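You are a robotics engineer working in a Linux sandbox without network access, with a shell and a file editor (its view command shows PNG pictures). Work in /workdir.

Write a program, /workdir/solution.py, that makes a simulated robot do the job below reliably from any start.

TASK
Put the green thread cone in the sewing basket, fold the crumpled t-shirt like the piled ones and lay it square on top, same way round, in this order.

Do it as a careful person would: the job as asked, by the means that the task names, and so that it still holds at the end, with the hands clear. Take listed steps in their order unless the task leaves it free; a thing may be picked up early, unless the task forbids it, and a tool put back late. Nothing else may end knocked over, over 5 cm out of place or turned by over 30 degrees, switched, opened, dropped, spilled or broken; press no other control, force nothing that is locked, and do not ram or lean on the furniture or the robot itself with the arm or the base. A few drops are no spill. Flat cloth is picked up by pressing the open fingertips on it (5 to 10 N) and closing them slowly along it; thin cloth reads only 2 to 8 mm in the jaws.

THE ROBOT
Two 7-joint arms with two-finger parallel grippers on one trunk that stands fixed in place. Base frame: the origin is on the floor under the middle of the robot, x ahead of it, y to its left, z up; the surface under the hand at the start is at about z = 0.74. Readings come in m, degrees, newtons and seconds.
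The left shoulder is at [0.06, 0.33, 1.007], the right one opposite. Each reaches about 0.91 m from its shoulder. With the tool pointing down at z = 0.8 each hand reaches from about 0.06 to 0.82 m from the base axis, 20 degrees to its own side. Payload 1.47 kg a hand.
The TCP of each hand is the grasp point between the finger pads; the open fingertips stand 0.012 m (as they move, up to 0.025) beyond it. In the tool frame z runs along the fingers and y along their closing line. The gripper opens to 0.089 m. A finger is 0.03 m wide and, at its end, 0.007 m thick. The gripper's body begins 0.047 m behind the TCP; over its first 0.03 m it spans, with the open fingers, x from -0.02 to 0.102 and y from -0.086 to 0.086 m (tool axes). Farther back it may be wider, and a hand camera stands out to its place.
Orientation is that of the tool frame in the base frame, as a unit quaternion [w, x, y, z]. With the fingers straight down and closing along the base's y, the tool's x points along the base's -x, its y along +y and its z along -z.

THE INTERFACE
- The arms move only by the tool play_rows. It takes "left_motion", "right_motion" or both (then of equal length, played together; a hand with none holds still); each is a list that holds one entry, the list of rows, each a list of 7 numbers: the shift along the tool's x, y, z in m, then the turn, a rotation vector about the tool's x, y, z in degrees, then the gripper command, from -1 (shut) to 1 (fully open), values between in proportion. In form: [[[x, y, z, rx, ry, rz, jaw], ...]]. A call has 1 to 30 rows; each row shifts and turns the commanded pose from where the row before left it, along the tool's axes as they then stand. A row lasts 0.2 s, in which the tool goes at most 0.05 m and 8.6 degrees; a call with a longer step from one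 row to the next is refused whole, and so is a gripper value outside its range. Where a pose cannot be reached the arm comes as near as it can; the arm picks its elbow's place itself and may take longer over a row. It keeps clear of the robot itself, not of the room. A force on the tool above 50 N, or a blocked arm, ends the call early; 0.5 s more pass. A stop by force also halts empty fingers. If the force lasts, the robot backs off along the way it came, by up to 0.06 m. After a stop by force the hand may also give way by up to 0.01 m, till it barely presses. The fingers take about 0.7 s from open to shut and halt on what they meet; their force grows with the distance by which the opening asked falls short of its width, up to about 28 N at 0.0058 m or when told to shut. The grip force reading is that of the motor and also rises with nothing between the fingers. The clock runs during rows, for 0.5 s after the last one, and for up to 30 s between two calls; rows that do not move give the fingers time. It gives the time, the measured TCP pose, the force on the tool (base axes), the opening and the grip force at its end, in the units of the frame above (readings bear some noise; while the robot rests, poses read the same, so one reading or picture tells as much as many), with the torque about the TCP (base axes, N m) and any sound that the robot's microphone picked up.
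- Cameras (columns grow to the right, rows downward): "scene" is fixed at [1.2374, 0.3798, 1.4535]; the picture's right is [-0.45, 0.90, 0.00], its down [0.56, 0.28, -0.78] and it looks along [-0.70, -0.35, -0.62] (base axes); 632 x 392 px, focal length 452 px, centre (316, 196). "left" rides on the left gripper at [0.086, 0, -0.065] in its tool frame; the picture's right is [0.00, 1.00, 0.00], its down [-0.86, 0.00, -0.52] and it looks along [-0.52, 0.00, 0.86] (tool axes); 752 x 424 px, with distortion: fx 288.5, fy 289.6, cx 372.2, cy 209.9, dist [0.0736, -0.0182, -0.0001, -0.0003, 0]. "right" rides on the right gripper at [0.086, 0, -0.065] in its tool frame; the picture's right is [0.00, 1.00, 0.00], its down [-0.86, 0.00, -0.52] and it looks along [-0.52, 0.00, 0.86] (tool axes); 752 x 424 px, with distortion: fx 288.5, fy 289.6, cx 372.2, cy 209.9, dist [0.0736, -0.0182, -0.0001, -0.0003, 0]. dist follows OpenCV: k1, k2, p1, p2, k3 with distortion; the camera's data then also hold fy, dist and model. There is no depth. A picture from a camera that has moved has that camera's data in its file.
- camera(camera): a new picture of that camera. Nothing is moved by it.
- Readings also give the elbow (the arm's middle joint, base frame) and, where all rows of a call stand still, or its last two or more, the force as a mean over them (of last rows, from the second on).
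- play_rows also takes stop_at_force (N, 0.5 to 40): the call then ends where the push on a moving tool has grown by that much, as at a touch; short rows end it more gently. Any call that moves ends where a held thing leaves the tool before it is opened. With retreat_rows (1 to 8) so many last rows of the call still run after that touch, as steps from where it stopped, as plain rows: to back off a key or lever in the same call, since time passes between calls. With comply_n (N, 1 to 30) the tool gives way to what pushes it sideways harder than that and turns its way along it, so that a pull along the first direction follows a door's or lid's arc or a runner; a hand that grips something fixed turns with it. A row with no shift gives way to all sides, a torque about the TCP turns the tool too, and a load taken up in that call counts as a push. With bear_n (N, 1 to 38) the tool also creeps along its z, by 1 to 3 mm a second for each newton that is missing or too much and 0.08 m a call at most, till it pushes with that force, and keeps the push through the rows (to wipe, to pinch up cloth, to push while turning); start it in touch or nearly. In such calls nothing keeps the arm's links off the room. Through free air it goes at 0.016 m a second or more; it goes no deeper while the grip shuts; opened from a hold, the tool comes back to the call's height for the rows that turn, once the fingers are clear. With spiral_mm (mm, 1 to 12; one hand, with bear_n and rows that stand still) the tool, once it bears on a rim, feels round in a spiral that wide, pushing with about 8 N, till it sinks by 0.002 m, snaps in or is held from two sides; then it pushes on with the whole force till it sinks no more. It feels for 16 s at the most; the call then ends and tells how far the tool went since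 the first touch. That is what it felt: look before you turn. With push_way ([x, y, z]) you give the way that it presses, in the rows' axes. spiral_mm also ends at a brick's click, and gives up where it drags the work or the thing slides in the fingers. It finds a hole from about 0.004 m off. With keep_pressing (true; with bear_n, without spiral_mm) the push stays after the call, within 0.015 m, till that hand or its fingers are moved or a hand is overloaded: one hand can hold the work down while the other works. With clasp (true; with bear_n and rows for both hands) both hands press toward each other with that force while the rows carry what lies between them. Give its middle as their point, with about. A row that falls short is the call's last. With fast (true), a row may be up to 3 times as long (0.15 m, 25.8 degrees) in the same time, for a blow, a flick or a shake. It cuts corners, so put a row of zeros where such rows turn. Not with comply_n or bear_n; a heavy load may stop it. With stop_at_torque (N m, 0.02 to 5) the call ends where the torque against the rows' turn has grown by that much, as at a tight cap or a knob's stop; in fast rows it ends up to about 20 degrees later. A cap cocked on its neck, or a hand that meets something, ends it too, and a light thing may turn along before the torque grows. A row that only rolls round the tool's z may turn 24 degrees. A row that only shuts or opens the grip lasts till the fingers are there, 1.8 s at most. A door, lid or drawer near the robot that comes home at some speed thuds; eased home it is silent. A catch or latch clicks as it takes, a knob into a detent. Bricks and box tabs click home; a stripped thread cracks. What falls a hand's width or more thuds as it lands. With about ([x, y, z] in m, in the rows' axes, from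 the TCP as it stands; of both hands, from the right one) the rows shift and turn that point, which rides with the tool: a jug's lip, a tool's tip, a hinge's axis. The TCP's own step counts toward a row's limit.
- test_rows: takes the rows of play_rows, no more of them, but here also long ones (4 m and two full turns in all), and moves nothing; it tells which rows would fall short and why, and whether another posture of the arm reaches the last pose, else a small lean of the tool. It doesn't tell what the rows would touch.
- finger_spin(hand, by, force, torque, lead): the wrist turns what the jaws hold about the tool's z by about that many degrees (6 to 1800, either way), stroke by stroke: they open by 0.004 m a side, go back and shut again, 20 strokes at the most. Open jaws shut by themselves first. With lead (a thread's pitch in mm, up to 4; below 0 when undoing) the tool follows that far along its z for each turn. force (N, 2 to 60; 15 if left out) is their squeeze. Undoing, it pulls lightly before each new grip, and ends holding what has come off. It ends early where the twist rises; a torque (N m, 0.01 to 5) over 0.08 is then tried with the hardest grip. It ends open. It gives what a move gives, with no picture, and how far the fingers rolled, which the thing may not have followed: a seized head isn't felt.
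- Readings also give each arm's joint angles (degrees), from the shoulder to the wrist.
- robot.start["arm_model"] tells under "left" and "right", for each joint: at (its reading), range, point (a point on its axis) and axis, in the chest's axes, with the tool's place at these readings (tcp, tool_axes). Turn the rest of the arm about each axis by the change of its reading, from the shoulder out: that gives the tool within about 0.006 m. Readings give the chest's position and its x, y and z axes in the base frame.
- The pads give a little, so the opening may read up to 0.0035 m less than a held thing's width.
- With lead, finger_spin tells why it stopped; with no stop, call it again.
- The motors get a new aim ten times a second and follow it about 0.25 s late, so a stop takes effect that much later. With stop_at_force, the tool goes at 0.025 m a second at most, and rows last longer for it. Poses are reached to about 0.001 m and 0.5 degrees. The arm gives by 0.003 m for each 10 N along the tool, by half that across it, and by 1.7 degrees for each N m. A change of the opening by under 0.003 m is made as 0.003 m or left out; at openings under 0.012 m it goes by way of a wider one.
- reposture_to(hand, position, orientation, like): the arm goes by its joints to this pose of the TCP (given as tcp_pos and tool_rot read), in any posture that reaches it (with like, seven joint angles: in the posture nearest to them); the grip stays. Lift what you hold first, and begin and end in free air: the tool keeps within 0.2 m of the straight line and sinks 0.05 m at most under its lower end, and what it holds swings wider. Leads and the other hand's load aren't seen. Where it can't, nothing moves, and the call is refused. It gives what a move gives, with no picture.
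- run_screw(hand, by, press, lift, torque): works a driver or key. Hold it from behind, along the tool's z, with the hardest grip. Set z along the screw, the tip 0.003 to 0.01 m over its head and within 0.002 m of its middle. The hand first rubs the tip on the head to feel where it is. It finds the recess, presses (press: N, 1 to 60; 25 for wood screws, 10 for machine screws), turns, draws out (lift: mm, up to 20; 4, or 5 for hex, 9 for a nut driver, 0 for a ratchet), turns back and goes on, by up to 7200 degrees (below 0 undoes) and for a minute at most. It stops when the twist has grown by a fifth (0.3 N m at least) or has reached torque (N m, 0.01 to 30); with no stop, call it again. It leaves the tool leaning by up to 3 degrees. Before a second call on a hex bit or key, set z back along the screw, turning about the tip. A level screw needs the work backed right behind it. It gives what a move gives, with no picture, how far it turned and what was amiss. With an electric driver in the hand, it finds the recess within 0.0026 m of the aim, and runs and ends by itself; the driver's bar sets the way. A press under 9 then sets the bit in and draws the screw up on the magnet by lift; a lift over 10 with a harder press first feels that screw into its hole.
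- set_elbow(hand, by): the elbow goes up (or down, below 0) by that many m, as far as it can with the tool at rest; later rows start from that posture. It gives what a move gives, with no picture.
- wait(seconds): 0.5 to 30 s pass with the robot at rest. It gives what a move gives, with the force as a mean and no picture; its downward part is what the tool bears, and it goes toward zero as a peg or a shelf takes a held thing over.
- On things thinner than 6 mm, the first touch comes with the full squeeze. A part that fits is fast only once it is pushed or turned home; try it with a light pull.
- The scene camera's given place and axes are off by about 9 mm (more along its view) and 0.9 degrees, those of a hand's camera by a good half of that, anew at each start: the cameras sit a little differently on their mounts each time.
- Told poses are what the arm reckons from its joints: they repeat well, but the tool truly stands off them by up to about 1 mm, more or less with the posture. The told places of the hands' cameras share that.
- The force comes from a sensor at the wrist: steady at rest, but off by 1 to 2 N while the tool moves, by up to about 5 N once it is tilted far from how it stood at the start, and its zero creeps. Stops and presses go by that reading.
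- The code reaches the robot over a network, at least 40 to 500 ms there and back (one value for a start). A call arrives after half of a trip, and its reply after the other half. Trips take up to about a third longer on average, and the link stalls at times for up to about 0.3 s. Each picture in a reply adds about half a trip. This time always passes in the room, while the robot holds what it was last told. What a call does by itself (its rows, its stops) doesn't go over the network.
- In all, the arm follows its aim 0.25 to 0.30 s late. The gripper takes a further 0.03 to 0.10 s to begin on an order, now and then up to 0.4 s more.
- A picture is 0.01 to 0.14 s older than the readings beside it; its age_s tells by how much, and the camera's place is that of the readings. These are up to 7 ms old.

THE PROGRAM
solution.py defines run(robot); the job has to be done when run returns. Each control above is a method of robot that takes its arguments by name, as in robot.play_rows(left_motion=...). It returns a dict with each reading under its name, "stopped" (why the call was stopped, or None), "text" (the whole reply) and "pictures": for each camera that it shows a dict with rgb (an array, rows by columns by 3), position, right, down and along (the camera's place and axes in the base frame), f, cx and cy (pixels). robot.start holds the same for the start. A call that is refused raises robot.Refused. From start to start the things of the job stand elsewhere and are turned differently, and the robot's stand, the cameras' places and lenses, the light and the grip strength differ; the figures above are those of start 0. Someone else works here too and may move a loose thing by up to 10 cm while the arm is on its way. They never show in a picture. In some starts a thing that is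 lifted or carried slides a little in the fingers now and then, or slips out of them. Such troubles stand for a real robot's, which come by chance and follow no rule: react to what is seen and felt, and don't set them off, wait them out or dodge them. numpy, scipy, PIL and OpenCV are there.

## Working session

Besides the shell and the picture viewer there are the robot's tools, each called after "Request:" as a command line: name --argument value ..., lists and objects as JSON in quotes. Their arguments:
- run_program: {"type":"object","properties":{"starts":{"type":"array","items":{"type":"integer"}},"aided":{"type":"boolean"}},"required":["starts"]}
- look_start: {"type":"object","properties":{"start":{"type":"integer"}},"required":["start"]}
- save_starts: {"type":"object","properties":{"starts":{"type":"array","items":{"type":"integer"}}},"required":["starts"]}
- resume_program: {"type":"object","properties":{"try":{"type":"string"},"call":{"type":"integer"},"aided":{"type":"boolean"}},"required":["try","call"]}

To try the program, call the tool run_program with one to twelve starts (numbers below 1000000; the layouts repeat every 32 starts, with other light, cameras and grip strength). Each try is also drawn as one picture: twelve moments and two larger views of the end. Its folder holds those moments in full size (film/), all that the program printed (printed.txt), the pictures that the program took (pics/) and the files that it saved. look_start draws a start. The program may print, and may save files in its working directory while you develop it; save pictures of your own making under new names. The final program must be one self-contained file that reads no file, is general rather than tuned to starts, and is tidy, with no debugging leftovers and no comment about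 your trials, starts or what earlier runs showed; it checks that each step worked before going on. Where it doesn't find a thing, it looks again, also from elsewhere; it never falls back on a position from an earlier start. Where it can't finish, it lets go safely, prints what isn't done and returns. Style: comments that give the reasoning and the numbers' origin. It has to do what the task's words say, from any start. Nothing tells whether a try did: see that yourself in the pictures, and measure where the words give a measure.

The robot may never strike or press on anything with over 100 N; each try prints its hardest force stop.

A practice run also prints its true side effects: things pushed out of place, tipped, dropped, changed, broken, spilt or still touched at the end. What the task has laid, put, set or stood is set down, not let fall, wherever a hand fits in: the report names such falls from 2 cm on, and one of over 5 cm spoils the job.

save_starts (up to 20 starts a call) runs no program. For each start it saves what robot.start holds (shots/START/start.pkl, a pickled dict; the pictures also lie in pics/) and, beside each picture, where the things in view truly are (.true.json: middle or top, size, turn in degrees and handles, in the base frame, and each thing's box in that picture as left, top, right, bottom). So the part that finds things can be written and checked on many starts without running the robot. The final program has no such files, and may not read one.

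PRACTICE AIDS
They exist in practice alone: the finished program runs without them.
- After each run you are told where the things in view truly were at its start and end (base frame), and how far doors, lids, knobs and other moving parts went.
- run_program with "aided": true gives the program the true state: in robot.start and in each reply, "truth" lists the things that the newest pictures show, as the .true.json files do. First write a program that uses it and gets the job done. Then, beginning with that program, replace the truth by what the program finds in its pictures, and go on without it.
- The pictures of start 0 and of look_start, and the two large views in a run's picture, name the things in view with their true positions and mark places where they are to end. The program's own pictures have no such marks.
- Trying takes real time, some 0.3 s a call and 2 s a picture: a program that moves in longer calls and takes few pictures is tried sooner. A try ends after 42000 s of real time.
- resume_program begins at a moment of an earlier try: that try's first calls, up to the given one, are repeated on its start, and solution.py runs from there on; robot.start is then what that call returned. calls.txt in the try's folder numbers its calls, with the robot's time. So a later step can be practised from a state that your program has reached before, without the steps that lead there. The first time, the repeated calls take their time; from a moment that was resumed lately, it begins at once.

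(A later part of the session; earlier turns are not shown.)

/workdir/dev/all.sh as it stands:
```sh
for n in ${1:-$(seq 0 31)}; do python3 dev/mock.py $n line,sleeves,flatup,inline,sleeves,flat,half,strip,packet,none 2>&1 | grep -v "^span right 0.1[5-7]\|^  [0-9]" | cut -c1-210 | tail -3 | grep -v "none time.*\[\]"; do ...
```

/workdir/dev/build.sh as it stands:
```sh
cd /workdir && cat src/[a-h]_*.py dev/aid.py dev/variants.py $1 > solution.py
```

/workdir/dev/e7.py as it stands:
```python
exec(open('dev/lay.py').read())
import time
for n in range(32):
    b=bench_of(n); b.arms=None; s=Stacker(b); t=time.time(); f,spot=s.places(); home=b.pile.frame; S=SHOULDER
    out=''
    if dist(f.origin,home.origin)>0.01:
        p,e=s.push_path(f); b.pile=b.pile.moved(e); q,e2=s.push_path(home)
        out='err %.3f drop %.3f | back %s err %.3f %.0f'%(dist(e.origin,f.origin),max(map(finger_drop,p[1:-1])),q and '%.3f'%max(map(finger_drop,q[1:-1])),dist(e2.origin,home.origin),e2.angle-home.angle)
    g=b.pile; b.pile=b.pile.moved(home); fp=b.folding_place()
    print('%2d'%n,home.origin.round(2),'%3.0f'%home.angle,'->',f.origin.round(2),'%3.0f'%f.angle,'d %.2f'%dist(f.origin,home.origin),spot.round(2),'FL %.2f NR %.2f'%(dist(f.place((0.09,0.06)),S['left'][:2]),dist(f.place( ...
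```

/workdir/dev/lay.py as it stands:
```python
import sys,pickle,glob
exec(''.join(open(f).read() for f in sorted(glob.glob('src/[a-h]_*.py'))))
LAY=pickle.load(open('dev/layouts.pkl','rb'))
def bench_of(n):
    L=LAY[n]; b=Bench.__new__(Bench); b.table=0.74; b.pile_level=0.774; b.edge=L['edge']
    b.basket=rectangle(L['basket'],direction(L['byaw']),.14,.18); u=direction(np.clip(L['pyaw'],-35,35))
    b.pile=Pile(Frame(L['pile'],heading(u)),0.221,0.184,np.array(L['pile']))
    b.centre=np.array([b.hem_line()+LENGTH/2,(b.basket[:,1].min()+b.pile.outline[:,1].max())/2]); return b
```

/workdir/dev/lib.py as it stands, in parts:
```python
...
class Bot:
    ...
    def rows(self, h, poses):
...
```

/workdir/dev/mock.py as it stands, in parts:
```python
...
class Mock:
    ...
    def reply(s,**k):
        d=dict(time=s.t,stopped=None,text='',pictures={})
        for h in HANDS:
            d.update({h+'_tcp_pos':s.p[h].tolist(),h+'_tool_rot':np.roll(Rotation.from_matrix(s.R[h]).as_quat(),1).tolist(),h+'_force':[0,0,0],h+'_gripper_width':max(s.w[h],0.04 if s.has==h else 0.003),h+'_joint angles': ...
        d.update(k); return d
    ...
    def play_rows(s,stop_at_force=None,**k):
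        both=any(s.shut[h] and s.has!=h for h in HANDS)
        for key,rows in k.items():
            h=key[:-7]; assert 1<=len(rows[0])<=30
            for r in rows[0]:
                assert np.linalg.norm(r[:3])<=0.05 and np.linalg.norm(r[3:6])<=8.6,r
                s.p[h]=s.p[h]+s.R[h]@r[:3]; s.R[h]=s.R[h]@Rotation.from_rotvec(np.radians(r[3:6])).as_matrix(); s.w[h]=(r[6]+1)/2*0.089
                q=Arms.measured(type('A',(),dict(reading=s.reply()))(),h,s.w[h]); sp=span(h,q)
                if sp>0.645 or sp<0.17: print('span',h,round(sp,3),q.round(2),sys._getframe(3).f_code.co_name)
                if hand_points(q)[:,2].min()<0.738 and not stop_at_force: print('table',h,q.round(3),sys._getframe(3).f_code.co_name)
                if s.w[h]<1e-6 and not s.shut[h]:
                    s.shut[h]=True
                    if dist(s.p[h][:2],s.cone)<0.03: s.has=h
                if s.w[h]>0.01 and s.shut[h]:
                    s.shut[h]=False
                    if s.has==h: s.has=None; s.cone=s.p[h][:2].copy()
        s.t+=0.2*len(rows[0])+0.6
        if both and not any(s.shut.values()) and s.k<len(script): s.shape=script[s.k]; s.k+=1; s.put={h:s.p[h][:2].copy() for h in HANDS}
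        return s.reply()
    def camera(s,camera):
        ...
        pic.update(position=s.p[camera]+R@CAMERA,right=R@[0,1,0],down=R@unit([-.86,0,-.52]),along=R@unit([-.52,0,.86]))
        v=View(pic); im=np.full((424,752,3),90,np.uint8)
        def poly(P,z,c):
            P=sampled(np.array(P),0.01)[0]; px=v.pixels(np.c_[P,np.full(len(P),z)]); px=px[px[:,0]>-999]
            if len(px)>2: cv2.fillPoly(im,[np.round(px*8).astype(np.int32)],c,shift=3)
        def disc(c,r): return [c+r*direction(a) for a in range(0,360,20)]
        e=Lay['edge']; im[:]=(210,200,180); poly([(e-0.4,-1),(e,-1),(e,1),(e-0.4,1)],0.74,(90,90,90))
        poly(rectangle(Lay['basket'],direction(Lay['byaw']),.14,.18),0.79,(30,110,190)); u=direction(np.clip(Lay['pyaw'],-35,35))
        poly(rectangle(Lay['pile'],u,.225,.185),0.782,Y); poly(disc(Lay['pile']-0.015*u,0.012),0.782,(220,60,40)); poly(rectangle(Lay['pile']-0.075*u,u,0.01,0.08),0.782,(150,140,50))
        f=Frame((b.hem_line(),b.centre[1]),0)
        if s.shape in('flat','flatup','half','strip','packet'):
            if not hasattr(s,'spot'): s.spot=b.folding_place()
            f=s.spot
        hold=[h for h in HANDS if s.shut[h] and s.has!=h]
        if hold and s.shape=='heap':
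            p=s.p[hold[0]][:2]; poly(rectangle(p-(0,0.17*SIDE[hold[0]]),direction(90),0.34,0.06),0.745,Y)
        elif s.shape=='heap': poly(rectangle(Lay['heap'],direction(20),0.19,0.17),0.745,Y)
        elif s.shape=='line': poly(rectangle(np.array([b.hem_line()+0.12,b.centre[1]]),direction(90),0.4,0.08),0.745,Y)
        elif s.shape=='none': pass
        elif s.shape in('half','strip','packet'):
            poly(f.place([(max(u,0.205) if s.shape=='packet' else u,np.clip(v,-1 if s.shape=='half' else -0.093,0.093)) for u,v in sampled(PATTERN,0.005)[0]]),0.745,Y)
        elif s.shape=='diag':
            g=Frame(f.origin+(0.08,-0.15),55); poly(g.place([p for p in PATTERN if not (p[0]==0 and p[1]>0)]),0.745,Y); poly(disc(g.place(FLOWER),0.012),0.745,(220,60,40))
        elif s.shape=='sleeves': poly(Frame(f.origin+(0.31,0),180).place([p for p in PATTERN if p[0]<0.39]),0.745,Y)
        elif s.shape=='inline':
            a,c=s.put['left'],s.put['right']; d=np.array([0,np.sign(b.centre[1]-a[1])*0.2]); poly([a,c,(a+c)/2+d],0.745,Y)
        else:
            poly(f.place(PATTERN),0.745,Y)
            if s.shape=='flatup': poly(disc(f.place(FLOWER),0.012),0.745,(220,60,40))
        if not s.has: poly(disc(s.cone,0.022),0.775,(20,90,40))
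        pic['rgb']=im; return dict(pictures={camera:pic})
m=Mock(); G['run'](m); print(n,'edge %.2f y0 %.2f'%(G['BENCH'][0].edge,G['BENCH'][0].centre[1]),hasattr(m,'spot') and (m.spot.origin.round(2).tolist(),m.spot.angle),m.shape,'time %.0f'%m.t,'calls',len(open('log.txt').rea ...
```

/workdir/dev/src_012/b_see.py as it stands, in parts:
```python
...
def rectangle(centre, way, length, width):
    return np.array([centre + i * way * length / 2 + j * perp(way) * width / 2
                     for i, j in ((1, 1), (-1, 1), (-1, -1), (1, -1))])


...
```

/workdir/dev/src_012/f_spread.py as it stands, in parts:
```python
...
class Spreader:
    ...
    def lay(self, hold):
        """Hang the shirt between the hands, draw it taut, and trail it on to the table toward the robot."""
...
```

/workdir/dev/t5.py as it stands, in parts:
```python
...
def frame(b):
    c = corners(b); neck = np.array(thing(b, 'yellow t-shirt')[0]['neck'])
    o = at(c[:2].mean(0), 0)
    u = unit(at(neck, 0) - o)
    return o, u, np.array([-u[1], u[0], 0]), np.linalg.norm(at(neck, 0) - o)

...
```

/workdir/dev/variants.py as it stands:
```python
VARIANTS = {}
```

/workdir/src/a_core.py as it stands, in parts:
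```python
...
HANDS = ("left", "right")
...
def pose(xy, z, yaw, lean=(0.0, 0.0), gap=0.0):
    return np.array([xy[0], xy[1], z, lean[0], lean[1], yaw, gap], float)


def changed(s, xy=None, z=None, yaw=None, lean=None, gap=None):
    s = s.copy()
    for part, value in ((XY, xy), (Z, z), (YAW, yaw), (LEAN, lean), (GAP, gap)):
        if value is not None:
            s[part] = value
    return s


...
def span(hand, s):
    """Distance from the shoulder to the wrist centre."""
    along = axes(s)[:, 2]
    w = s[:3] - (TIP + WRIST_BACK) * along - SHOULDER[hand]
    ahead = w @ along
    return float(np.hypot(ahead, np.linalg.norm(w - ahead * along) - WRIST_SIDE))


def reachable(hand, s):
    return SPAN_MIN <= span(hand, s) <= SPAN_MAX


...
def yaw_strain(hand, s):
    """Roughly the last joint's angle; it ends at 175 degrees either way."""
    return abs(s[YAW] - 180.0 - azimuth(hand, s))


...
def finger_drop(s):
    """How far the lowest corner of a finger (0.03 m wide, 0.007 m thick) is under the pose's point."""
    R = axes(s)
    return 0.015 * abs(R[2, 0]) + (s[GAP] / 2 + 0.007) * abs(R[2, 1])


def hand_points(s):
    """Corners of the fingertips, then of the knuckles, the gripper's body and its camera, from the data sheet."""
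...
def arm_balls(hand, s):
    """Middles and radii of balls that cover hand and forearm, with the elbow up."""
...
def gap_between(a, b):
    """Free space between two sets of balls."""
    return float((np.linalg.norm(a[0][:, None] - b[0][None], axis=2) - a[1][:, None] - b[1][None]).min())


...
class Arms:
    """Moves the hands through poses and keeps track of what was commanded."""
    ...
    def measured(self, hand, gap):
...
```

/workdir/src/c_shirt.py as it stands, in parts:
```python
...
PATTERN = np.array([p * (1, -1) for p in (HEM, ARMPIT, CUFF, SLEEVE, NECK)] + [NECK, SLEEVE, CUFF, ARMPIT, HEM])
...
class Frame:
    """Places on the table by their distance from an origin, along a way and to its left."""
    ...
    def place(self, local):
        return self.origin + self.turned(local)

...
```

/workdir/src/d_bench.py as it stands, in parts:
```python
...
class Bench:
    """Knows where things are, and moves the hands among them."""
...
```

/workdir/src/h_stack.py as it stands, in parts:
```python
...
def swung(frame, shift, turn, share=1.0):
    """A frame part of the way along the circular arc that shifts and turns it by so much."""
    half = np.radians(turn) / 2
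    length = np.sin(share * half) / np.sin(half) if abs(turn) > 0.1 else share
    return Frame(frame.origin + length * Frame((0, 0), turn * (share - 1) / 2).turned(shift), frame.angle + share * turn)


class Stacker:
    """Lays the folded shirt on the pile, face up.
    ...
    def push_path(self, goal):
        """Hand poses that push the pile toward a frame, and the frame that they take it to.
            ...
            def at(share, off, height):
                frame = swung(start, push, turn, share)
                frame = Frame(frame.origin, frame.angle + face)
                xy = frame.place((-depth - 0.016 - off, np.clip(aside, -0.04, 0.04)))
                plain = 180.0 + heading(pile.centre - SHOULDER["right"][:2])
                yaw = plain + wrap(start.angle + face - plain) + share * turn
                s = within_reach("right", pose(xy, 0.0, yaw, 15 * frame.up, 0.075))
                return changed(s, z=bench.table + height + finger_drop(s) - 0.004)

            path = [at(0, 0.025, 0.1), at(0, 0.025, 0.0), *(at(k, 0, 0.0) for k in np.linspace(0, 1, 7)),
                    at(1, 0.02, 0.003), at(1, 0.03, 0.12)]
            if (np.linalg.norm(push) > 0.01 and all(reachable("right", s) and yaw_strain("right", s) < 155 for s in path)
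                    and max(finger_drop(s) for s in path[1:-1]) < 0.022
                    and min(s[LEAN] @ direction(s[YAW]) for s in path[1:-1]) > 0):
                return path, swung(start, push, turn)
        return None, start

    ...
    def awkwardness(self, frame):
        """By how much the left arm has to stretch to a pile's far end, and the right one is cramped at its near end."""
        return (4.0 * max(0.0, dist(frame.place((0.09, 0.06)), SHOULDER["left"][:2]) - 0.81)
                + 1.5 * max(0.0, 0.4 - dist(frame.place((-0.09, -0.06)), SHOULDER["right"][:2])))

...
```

```bash
cd /workdir && cat > /tmp/d.py <<'E'
exec(open('dev/lay.py').read())
b=bench_of(3); b.arms=None; s=Stacker(b)
g=swung(b.pile.frame,np.array([-0.02,0.2]),10); print(g.origin,g.angle,s.awkwardness(g),s.awkwardness(b.pile.frame))
import builtins
_w=within_reach
def within_reach(h,p):
    t=_w(h,p); print(p.round(2),t.round(2),span(h,t)); return t
print(s.push_path(g))
E
python3 /tmp/d.py | head -30
```

```text
[ 0.651 -0.196] 0.0 0.060707802881073025 0.6996120285691338
[ 0.67 -0.53  0.    2.6  14.77 80.    0.08] [ 0.67 -0.53  0.   76.69 -9.62 80.    0.08] 0.9602636774693879
[ 0.67 -0.53  0.    2.6  14.77 80.    0.08] [ 0.67 -0.53  0.   76.69 -9.62 80.    0.08] 0.9602636774693879
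[ 0.67 -0.51  0.    2.6  14.77 80.    0.08] [ 0.67 -0.51  0.   77.58 -6.73 80.    0.08] 0.9607495722846473
[ 6.800e-01 -4.700e-01  0.000e+00  2.170e+00  1.484e+01  8.167e+01
  8.000e-02] [ 6.800e-01 -4.700e-01  0.000e+00  7.817e+01 -2.730e+00  8.167e+01
  8.000e-02] 0.959294760345395
[ 6.800e-01 -4.400e-01  0.000e+00  1.740e+00  1.490e+01  8.333e+01
  8.000e-02] [ 6.800e-01 -4.400e-01  0.000e+00  7.856e+01  1.370e+00  8.333e+01
  8.000e-02] 0.9582335044726489
[ 6.800e-01 -4.100e-01  0.000e+00  1.310e+00  1.494e+01  8.500e+01
  8.000e-02] [ 6.800e-01 -4.100e-01  0.000e+00  7.874e+01  5.540e+00  8.500e+01
  8.000e-02] 0.9575580826453882
[ 6.800e-01 -3.700e-01  0.000e+00  8.700e-01  1.497e+01  8.667e+01
  8.000e-02] [ 6.800e-01 -3.700e-01  0.000e+00  7.870e+01  9.760e+00  8.667e+01
  8.000e-02] 0.9572597519243002
[ 6.800e-01 -3.400e-01  0.000e+00  4.400e-01  1.499e+01  8.833e+01
  8.000e-02] [ 6.800e-01 -3.400e-01  0.000e+00  7.843e+01  1.402e+01  8.833e+01
  8.000e-02] 0.9573289741799521
[ 6.7e-01 -3.0e-01  0.0e+00  0.0e+00  1.5e+01  9.0e+01  8.0e-02] [ 6.700e-01 -3.000e-01  0.000e+00  7.793e+01  1.830e+01  9.000e+01
  8.000e-02] 0.957755668142693
[ 6.7e-01 -3.2e-01  0.0e+00  0.0e+00  1.5e+01  9.0e+01  8.0e-02] [ 6.700e-01 -3.200e-01  0.000e+00  7.800e+01  1.576e+01  9.000e+01
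  8.000e-02] 0.9560034439236023
[ 6.7e-01 -3.3e-01  0.0e+00  0.0e+00  1.5e+01  9.0e+01  8.0e-02] [ 6.700e-01 -3.300e-01  0.000e+00  7.800e+01  1.449e+01  9.000e+01
  8.000e-02] 0.9552200270826883
[ 8.100e-01 -4.600e-01  0.000e+00 -1.477e+01  2.600e+00  1.700e+02
  8.000e-02] [ 8.100e-01 -4.600e-01  0.000e+00  6.206e+01 -1.083e+01  1.700e+02
  8.000e-02] 0.987716901573135
[ 8.100e-01 -4.600e-01  0.000e+00 -1.477e+01  2.600e+00  1.700e+02
  8.000e-02] [ 8.100e-01 -4.600e-01  0.000e+00  6.206e+01 -1.083e+01  1.700e+02
```

```bash
cd /workdir && python3 - <<'E'
def sub(f,a,b):
    s=open(f).read(); assert s.count(a)==1,(f,a,s.count(a)); open(f,'w').write(s.replace(a,b))
sub('src/h_stack.py','''                s = within_reach("right", pose(xy, 0.0, yaw, 15 * frame.up, 0.075))
                return changed(s, z=bench.table + height + finger_drop(s) - 0.004)''','''                s = within_reach("right", pose(xy, bench.table + height, yaw, 15 * frame.up, 0.075))
                return changed(s, z=s[Z] + finger_drop(s) - 0.002)''')
sub('src/h_stack.py','''all(reachable("right", s) and yaw_strain("right", s) < 155 for s in path)''','''all(0.19 < span("right", s) < 0.635 and yaw_strain("right", s) < 155 for s in path)''')
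E
python3 dev/e7.py
```

```text
 0 [ 0.73 -0.45] -21 -> [ 0.65 -0.21]  18 d 0.26 [0.48 0.04] FL 0.80 NR 0.52 err 0.000 drop 0.007 | back 0.009 err 0.000 0 | fold [ 0.39 -0.  ] -10.0 -0.041
 1 [ 0.47 -0.43]  22 -> [ 0.47 -0.43]  22 d 0.00 [0.46 0.  ] FL 0.82 NR 0.39  | fold [ 0.34 -0.  ] 0.0 -0.117
 2 [ 0.6 -0.3] -17 -> [ 0.6  -0.22]  -5 d 0.08 [0.5  0.04] FL 0.80 NR 0.45 err 0.000 drop 0.004 | back 0.004 err 0.000 0 | fold [0.4  0.01] 5.0 -0.042
 3 [ 0.67 -0.4 ] -10 -> [ 0.61 -0.25]  14 d 0.16 [0.46 0.  ] FL 0.80 NR 0.48 err 0.000 drop 0.004 | back 0.004 err 0.000 0 | fold [ 0.34 -0.  ] 0.0 -0.059
 4 [ 0.56 -0.48]  -2 -> [ 0.54 -0.35]  19 d 0.14 [0.46 0.  ] FL 0.81 NR 0.43 err 0.000 drop 0.004 | back 0.004 err 0.000 0 | fold [0.34 0.  ] 0.0 -0.061
 5 [ 0.53 -0.43]   0 -> [ 0.52 -0.35]  12 d 0.08 [0.46 0.  ] FL 0.81 NR 0.40 err 0.000 drop 0.004 | back 0.004 err 0.000 0 | fold [0.34 0.  ] 0.0 -0.086
 6 [ 0.57 -0.43]   3 -> [ 0.55 -0.33]  18 d 0.10 [0.46 0.  ] FL 0.81 NR 0.44 err 0.000 drop 0.004 | back 0.004 err 0.000 0 | fold [ 0.34 -0.  ] 0.0 -0.077
 7 [ 0.46 -0.33]  13 -> [ 0.46 -0.33]  13 d 0.00 [0.46 0.  ] FL 0.75 NR 0.34  | fold [0.34 0.01] 0.0 -0.049
 8 [ 0.55 -0.29]  22 -> [ 0.55 -0.29]  22 d 0.00 [0.46 0.  ] FL 0.77 NR 0.44  | fold [0.34 0.01] 15.0 -0.043
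 9 [ 0.37 -0.43]  35 -> [ 0.37 -0.43]  35 d 0.00 [0.46 0.  ] FL 0.75 NR 0.34  | fold [0.34 0.  ] 0.0 -0.128
10 [ 0.6  -0.36] -16 -> [ 0.58 -0.26]  -1 d 0.10 [0.46 0.  ] FL 0.81 NR 0.43 err 0.000 drop 0.004 | back 0.004 err 0.000 0 | fold [0.34 0.01] 0.0 -0.042
11 [ 0.45 -0.3 ] -22 -> [ 0.45 -0.3 ] -22 d 0.00 [0.46 0.  ] FL 0.79 NR 0.28  | fold [0.34 0.02] 0.0 -0.044
12 [ 0.4 -0.5]  11 -> [ 0.39 -0.46]  17 d 0.04 [0.46 0.  ] FL 0.81 NR 0.34 err 0.000 drop 0.004 | back 0.004 err 0.000 0 | fold [ 0.34 -0.01] 0.0 -0.042
13 [ 0.55 -0.4 ] -22 -> [ 0.55 -0.27]  -1 d 0.14 [0.46 0.  ] FL 0.79 NR 0.40 err 0.000 drop 0.004 | back 0.004 err 0.000 0 | fold [0.34 0.  ] 0.0 -0.098
14 [ 0.6  -0.48]   0 -> [ 0.55 -0.33]  16 d 0.16 [0.54 0.  ] FL 0.81 NR 0.43 err 0.000 drop 0.004 | back 0.004 err 0.000 0 | fold [ 0.43 -0.02] -5.0 -0.052
15 [ 0.45 -0.43]  35 -> [ 0.45 -0.43]  35 d 0.00 [0.46 0.  ] FL 0.79 NR 0.41  | fold [0.34 0.  ] 0.0 -0.122
16 [ 0.33 -0.4 ]  -2 -> [ 0.33 -0.4 ]  -2 d 0.00 [0.46 0.  ] FL 0.77 NR 0.22  | fold [ 0.34 -0.  ] 0.0 -0.128
17 [ 0.55 -0.36]  -6 -> [ 0.56 -0.28]  -2 d 0.08 [0.46 0.  ] FL 0.81 NR 0.41 err 0.000 drop 0.004 | back 0.004 err 0.000 0 | fold [ 0.34 -0.  ] 0.0 -0.043
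18 [ 0.57 -0.52]  10 -> [ 0.51 -0.39]  24 d 0.14 [0.46 0.  ] FL 0.81 NR 0.42 err 0.000 drop 0.004 | back 0.004 err 0.000 0 | fold [0.39 0.  ] -20.0 -0.061
19 [ 0.55 -0.54]  -3 -> [ 0.5  -0.39]  21 d 0.16 [ 0.46 -0.01] FL 0.81 NR 0.40 err 0.000 drop 0.004 | back 0.004 err 0.000 0 | fold [ 0.34 -0.04] -10.0 -0.046
20 [ 0.49 -0.5 ]   3 -> [ 0.47 -0.4 ]  18 d 0.10 [0.46 0.  ] FL 0.81 NR 0.38 err 0.000 drop 0.004 | back 0.004 err 0.000 0 | fold [0.34 0.  ] -15.0 -0.049
21 [ 0.66 -0.53]  -6 -> [ 0.59 -0.3 ]  18 d 0.24 [0.53 0.  ] FL 0.81 NR 0.47 err 0.000 drop 0.008 | back 0.004 err 0.000 0 | fold [ 0.42 -0.01] -5.0 -0.046
22 [ 0.67 -0.59] -26 -> [ 0.58 -0.3 ]  19 d 0.30 [ 0.46 -0.05] FL 0.80 NR 0.46 err 0.000 drop 0.007 | back 0.004 err 0.000 0 | fold [ 0.34 -0.09] -5.0 -0.047
23 [ 0.54 -0.3 ]  -1 -> [ 0.54 -0.3 ]  -1 d 0.00 [0.46 0.  ] FL 0.81 NR 0.39  | fold [0.34 0.  ] 10.0 -0.047
24 [ 0.7  -0.45] -29 -> [ 0.66 -0.22]   7 d 0.24 [0.52 0.02] FL 0.84 NR 0.52 err 0.000 drop 0.004 | back 0.007 err 0.000 0 | fold [ 0.43 -0.01] -10.0 -0.039
25 [ 0.48 -0.49]  -8 -> [ 0.52 -0.36]  13 d 0.14 [0.46 0.  ] FL 0.81 NR 0.40 err 0.000 drop 0.004 | back 0.004 err 0.000 0 | fold [ 0.34 -0.01] 0.0 -0.046
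26 [ 0.66 -0.17]  11 -> [ 0.66 -0.17]  11 d 0.00 [0.53 0.09] FL 0.80 NR 0.53  | fold [0.41 0.21] 0.0 -0.038
27 [ 0.54 -0.22]   3 -> [ 0.54 -0.22]   3 d 0.00 [0.46 0.03] FL 0.74 NR 0.39  | fold [0.34 0.06] 15.0 -0.047
28 [ 0.52 -0.47]  30 -> [ 0.5  -0.42]  30 d 0.06 [0.46 0.  ] FL 0.81 NR 0.43 err 0.000 drop 0.004 | back 0.004 err 0.000 0 | fold [0.34 0.  ] 0.0 -0.049
29 [ 0.64 -0.25] -11 -> [ 0.63 -0.19]  -2 d 0.06 [0.46 0.06] FL 0.81 NR 0.48 err 0.000 drop 0.004 | back 0.004 err 0.000 0 | fold [0.35 0.02] 15.0 -0.046
30 [ 0.55 -0.29]  23 -> [ 0.55 -0.29]  23 d 0.00 [0.46 0.  ] FL 0.76 NR 0.43  | fold [0.35 0.01] 15.0 -0.052
31 [ 0.64 -0.27]   5 -> [ 0.63 -0.23]  11 d 0.04 [0.46 0.01] FL 0.81 NR 0.49 err 0.000 drop 0.004 | back 0.004 err 0.000 0 | fold [0.34 0.01] 15.0 -0.042
```

```bash
cd /workdir && python3 - <<'E'
def sub(f,a,b):
    s=open(f).read(); assert s.count(a)==1,(f,a,s.count(a)); open(f,'w').write(s.replace(a,b))
f='dev/mock.py'
sub(f,"""        poly(rectangle(Lay['pile'],u,.225,.185),0.782,Y); poly(disc(Lay['pile']-0.015*u,0.012),0.782,(220,60,40)); poly(rectangle(Lay['pile']-0.075*u,u,0.01,0.08),0.782,(150,140,50))""",
"""        pc=Lay['pile']
        if s.shape in('packet','none'): pc,u=b.pile.centre,b.pile.frame.up
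        poly(rectangle(pc,u,.225,.185),0.782,Y); poly(disc(pc-0.015*u,0.012),0.782,(220,60,40)); poly(rectangle(pc-0.075*u,u,0.01,0.08),0.782,(150,140,50))""")
sub(f,"""        elif s.shape in('half','strip','packet'):""","""        elif s.shape=='packet': poly(rectangle(PK[0].place((0.115,0)),PK[0].up,0.23,0.178),0.752,Y)
        elif s.shape in('half','strip'):""")
sub(f,"-1 if s.shape=='half' else -0.093,0.093","-1 if s.shape=='half' else -0.088,0.088")
sub(f,"Frame(f.origin+(0.31,0),180).place([p for p in PATTERN if p[0]<0.39])","Frame(f.origin+(0.02,0),0).place([p for p in PATTERN if p[0]<0.39])")
sub(f,"m=Mock();","""PK=[None]; _l=Bench.look_at_packet
def lp(b,f): PK[0]=f; return _l(b,f)
Bench.look_at_packet=lp
m=Mock();""")
sub(f,"""        both=any(""","""        if stop_at_force==4.0: return s.reply(stopped='as much as was asked') if not s.play_rows(1e-9,**{a:[[[x*0.5 for x in r[:6]]+r[6:] for r in v[0]]] for a,v in k.items()}) is None else 0
        both=any(""")
sub(f,"""if hand_points(q)[:,2].min()<0.738 and not stop_at_force""","""if hand_points(q)[:,2].min()<0.737 and not stop_at_force""")
sub(f,"""        s.t+=0.2*len(rows[0])+0.6""","""        s.t+=0.2*len(rows[0])+0.6
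        q=[arm_balls(h,Arms.measured(type('A',(),dict(reading=s.reply()))(),h,s.w[h])) for h in HANDS]
        if gap_between(*q)<0.008: print('arms',round(gap_between(*q),3),sys._getframe(3).f_code.co_name,sys._getframe(4).f_code.co_name)""")
E
sh dev/build.sh; python3 dev/mock.py 3 line,sleeves,flatup,inline,sleeves,flat,half,strip,packet,none v; grep "^  " /tmp/mock/log.txt | cut -c1-160 | tail -n 32
```

```text
3 edge 0.29 y0 0.01 ([0.34, -0.0], 0.0) none time 327 calls 208 ['PAIR [150, 143] (14, [([0.0, -0.0, 136.0], [0.0, 0.0, 136.0]), ([0.0, -0.0, 138.0], [0.0, ', 'TAKE corners True [array([0.496, 0.204]), array([ 0.424, -0.193])]', 'PAIR [44, 46] (10, [([0.0, 0.0, 181.0], [0.0, 0.0, 181.0]), ([0.0, 0.0, 181.0], [0.0, 0.0,', 'TAKE hem True [array([0.361, 0.155]), array([ 0.364, -0.145])]', 'PAIR [149, 133] (4, [([0.0, -0.0, 167.0], [0.0, 0.0, 167.0]), ([0.0, 0.0, 192.0], [0.0, 0.', 'TAKE sleeves True [array([0.648, 0.228]), array([ 0.648, -0.236])]', 'PAIR [152, 112] (72, [([1.0, -20.0, 273.0], [1.0, -20.0, 273.0]), ([0.0, 0.0, 240.0], [0.0', 'PAIR [36, 136] (70, [([0.0, -20.0, 90.0], [3.0, -22.0, 90.0]), ([0.0, -0.0, 123.0], [0.0, ', 'TAKE sleeves True [array([ 0.374, -0.13 ]), array([ 0.691, -0.081])]', 'PAIR [44, 46] (10, [([0.0, 0.0, 181.0], [0.0, 0.0, 181.0]), ([0.0, 0.0, 181.0], [0.0, 0.0,', 'TAKE hem True [array([0.361, 0.155]), array([ 0.364, -0.145])]', 'PAIR [217, 100] (18, [([-10.0, -0.0, 180.0], [10.0, 12.0, 180.0]), ([0.0, 0.0, 180.0], [-0', 'PAIR [40, 76] (82, [([20.0, 0.0, 180.0], [20.0, 25.0, 180.0]), ([26.0, 15.0, 210.0], [26.0', 'PAIR [28, 76] (82, [([26.0, -15.0, 150.0], [26.0, -40.0, 150.0]), ([20.0, 0.0, 180.0], [20', 'PAIR [201, 101] (19, [([10.0, 0.0, 180.0], [10.0, -25.0, 180.0]), ([0.0, 0.0, 180.0], [13.', 'PAIR [104, 104] (31, [([0.0, 0.0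, 270.0], [-5.0, -9.0, 270.0]), ([0.0, 10.0, 90.0], [-7.0,', 'PAIR [42, 39] (27, [([0.0, -10.0, 270.0], [0.0, -10.0, 270.0]), ([0.0, -0.0, 90.0], [0.0, ']
   TAKE hem True [array([0.361, 0.155]), array([ 0.364, -0.145])]
   FIT score 1.74 hem 1 sleeves 1 area 0.137 angle 0 face_up True [ 0.34  -0.004]
   PAIR [149, 133] (4, [([0.0, -0.0, 167.0], [0.0, 0.0, 167.0]), ([0.0, 0.0, 192.0], [0.0, 0.0, 192.0])])
   TAKE sleeves True [array([0.648, 0.228]), array([ 0.648, -0.236])]
   PAIR [152, 112] (72, [([1.0, -20.0, 273.0], [1.0, -20.0, 273.0]), ([0.0, 0.0, 240.0], [0.0, 0.0, 240.0])])
   PAIR [36, 136] (70, [([0.0, -20.0, 90.0], [3.0, -22.0, 90.0]), ([0.0, -0.0, 123.0], [0.0, -0.0, 123.0])])
   TAKE sleeves True [array([ 0.374, -0.13 ]), array([ 0.691, -0.081])]
   FIT score 1.08 hem 1 sleeves 1 area 0.103 angle 0 face_up None [0.36  0.006]
   PAIR [44, 46] (10, [([0.0, 0.0, 181.0], [0.0, 0.0, 181.0]), ([0.0, 0.0, 181.0], [0.0, 0.0, 181.0])])
   TAKE hem True [array([0.361, 0.155]), array([ 0.364, -0.145])]
   FIT score 1.59 hem 1 sleeves 1 area 0.137 angle 0 face_up False [ 0.34  -0.004]
   PAIR [217, 100] (18, [([-10.0, -0.0, 180.0], [10.0, 12.0, 180.0]), ([0.0, 0.0, 180.0], [-0.0, 25.0, 180.0])])
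   PAIR [40, 76] (82, [([20.0, 0.0, 180.0], [20.0, 25.0, 180.0]), ([26.0, 15.0, 210.0], [26.0, 40.0, 210.0])])
   FIT score 0.99 hem 0 sleeves 1 area 0.106 angle 0 face_up False [ 0.34  -0.004]
   EDGE 1 85 [0.086 0.087 0.088 0.088 0.088]
   PAIR [28, 76] (82, [([26.0, -15.0, 150.0], [26.0, -40.0, 150.0]), ([20.0, 0.0, 180.0], [20.0, -25.0, 180.0])])
   PAIR [201, 101] (19, [([10.0, 0.0, 180.0], [10.0, -25.0, 180.0]), ([0.0, 0.0, 180.0], [13.0, -16.0, 180.0])])
   FIT score 0.39 hem 0 sleeves 0 area 0.074 angle -0 face_up False [ 0.34  -0.004]
   EDGE -1 85 [0.087 0.087 0.088 0.088 0.088]
   BAND [ 0.34  -0.004] -0.0 length 0.426 width 0.176 bulge 0.000
   PAIR [104, 104] (31, [([0.0, 0.0, 270.0], [-5.0, -9.0, 270.0]), ([0.0, 10.0, 90.0], [-7.0, 18.0, 90.0])])
   BAND [ 0.52  -0.004] 0.1 length 0.228 width 0.176 bulge 0.001
   PILE [ 0.671 -0.396] -10.0 0.227 0.187
   PLACES [ 0.671 -0.396] -10 -> [ 0.611 -0.248] 14 [0.46  0.004] awk 0.00
   SLID [ 0.611 -0.248] 14 goal [ 0.611 -0.248] 14
   PILE [ 0.611 -0.247] 14.0 0.227 0.187
   BAND [0.574 0.004] -179.9 length 0.230 width 0.177 bulge 0.001
   PAIR [42, 39] (27, [([0.0, -10.0, 270.0], [0.0, -10.0, 270.0]), ([0.0, -0.0, 90.0], [0.0, -0.0, 90.0])])
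   WELL True
   STACK [ 0.611 -0.247] 14
   SLID [ 0.671 -0.396] -10 goal [ 0.671 -0.396] -10
   STACK [ 0.671 -0.396] -10
```

```bash
cd /workdir; ls; wc -l src/*.py; cat dev/build.sh dev/all.sh; ls runs | tail -5
```

```text
dev
pics
runs
shots
solution.py
src
start0
  303 src/a_core.py
  174 src/b_see.py
  219 src/c_shirt.py
  373 src/d_bench.py
  127 src/e_cone.py
  214 src/f_spread.py
  111 src/g_fold.py
  226 src/h_stack.py
 1747 total
cd /workdir && cat src/[a-h]_*.py dev/aid.py dev/variants.py $1 > solution.py
for n in ${1:-$(seq 0 31)}; do python3 dev/mock.py $n line,sleeves,flatup,inline,sleeves,flat,half,strip,packet,none 2>&1 | grep -v "^span right 0.1[5-7]\|^  [0-9]" | cut -c1-210 | tail -3 | grep -v "none time.*\[\]"; done
014_start3
015_start3
016_start3
017_start3
018_start3
```

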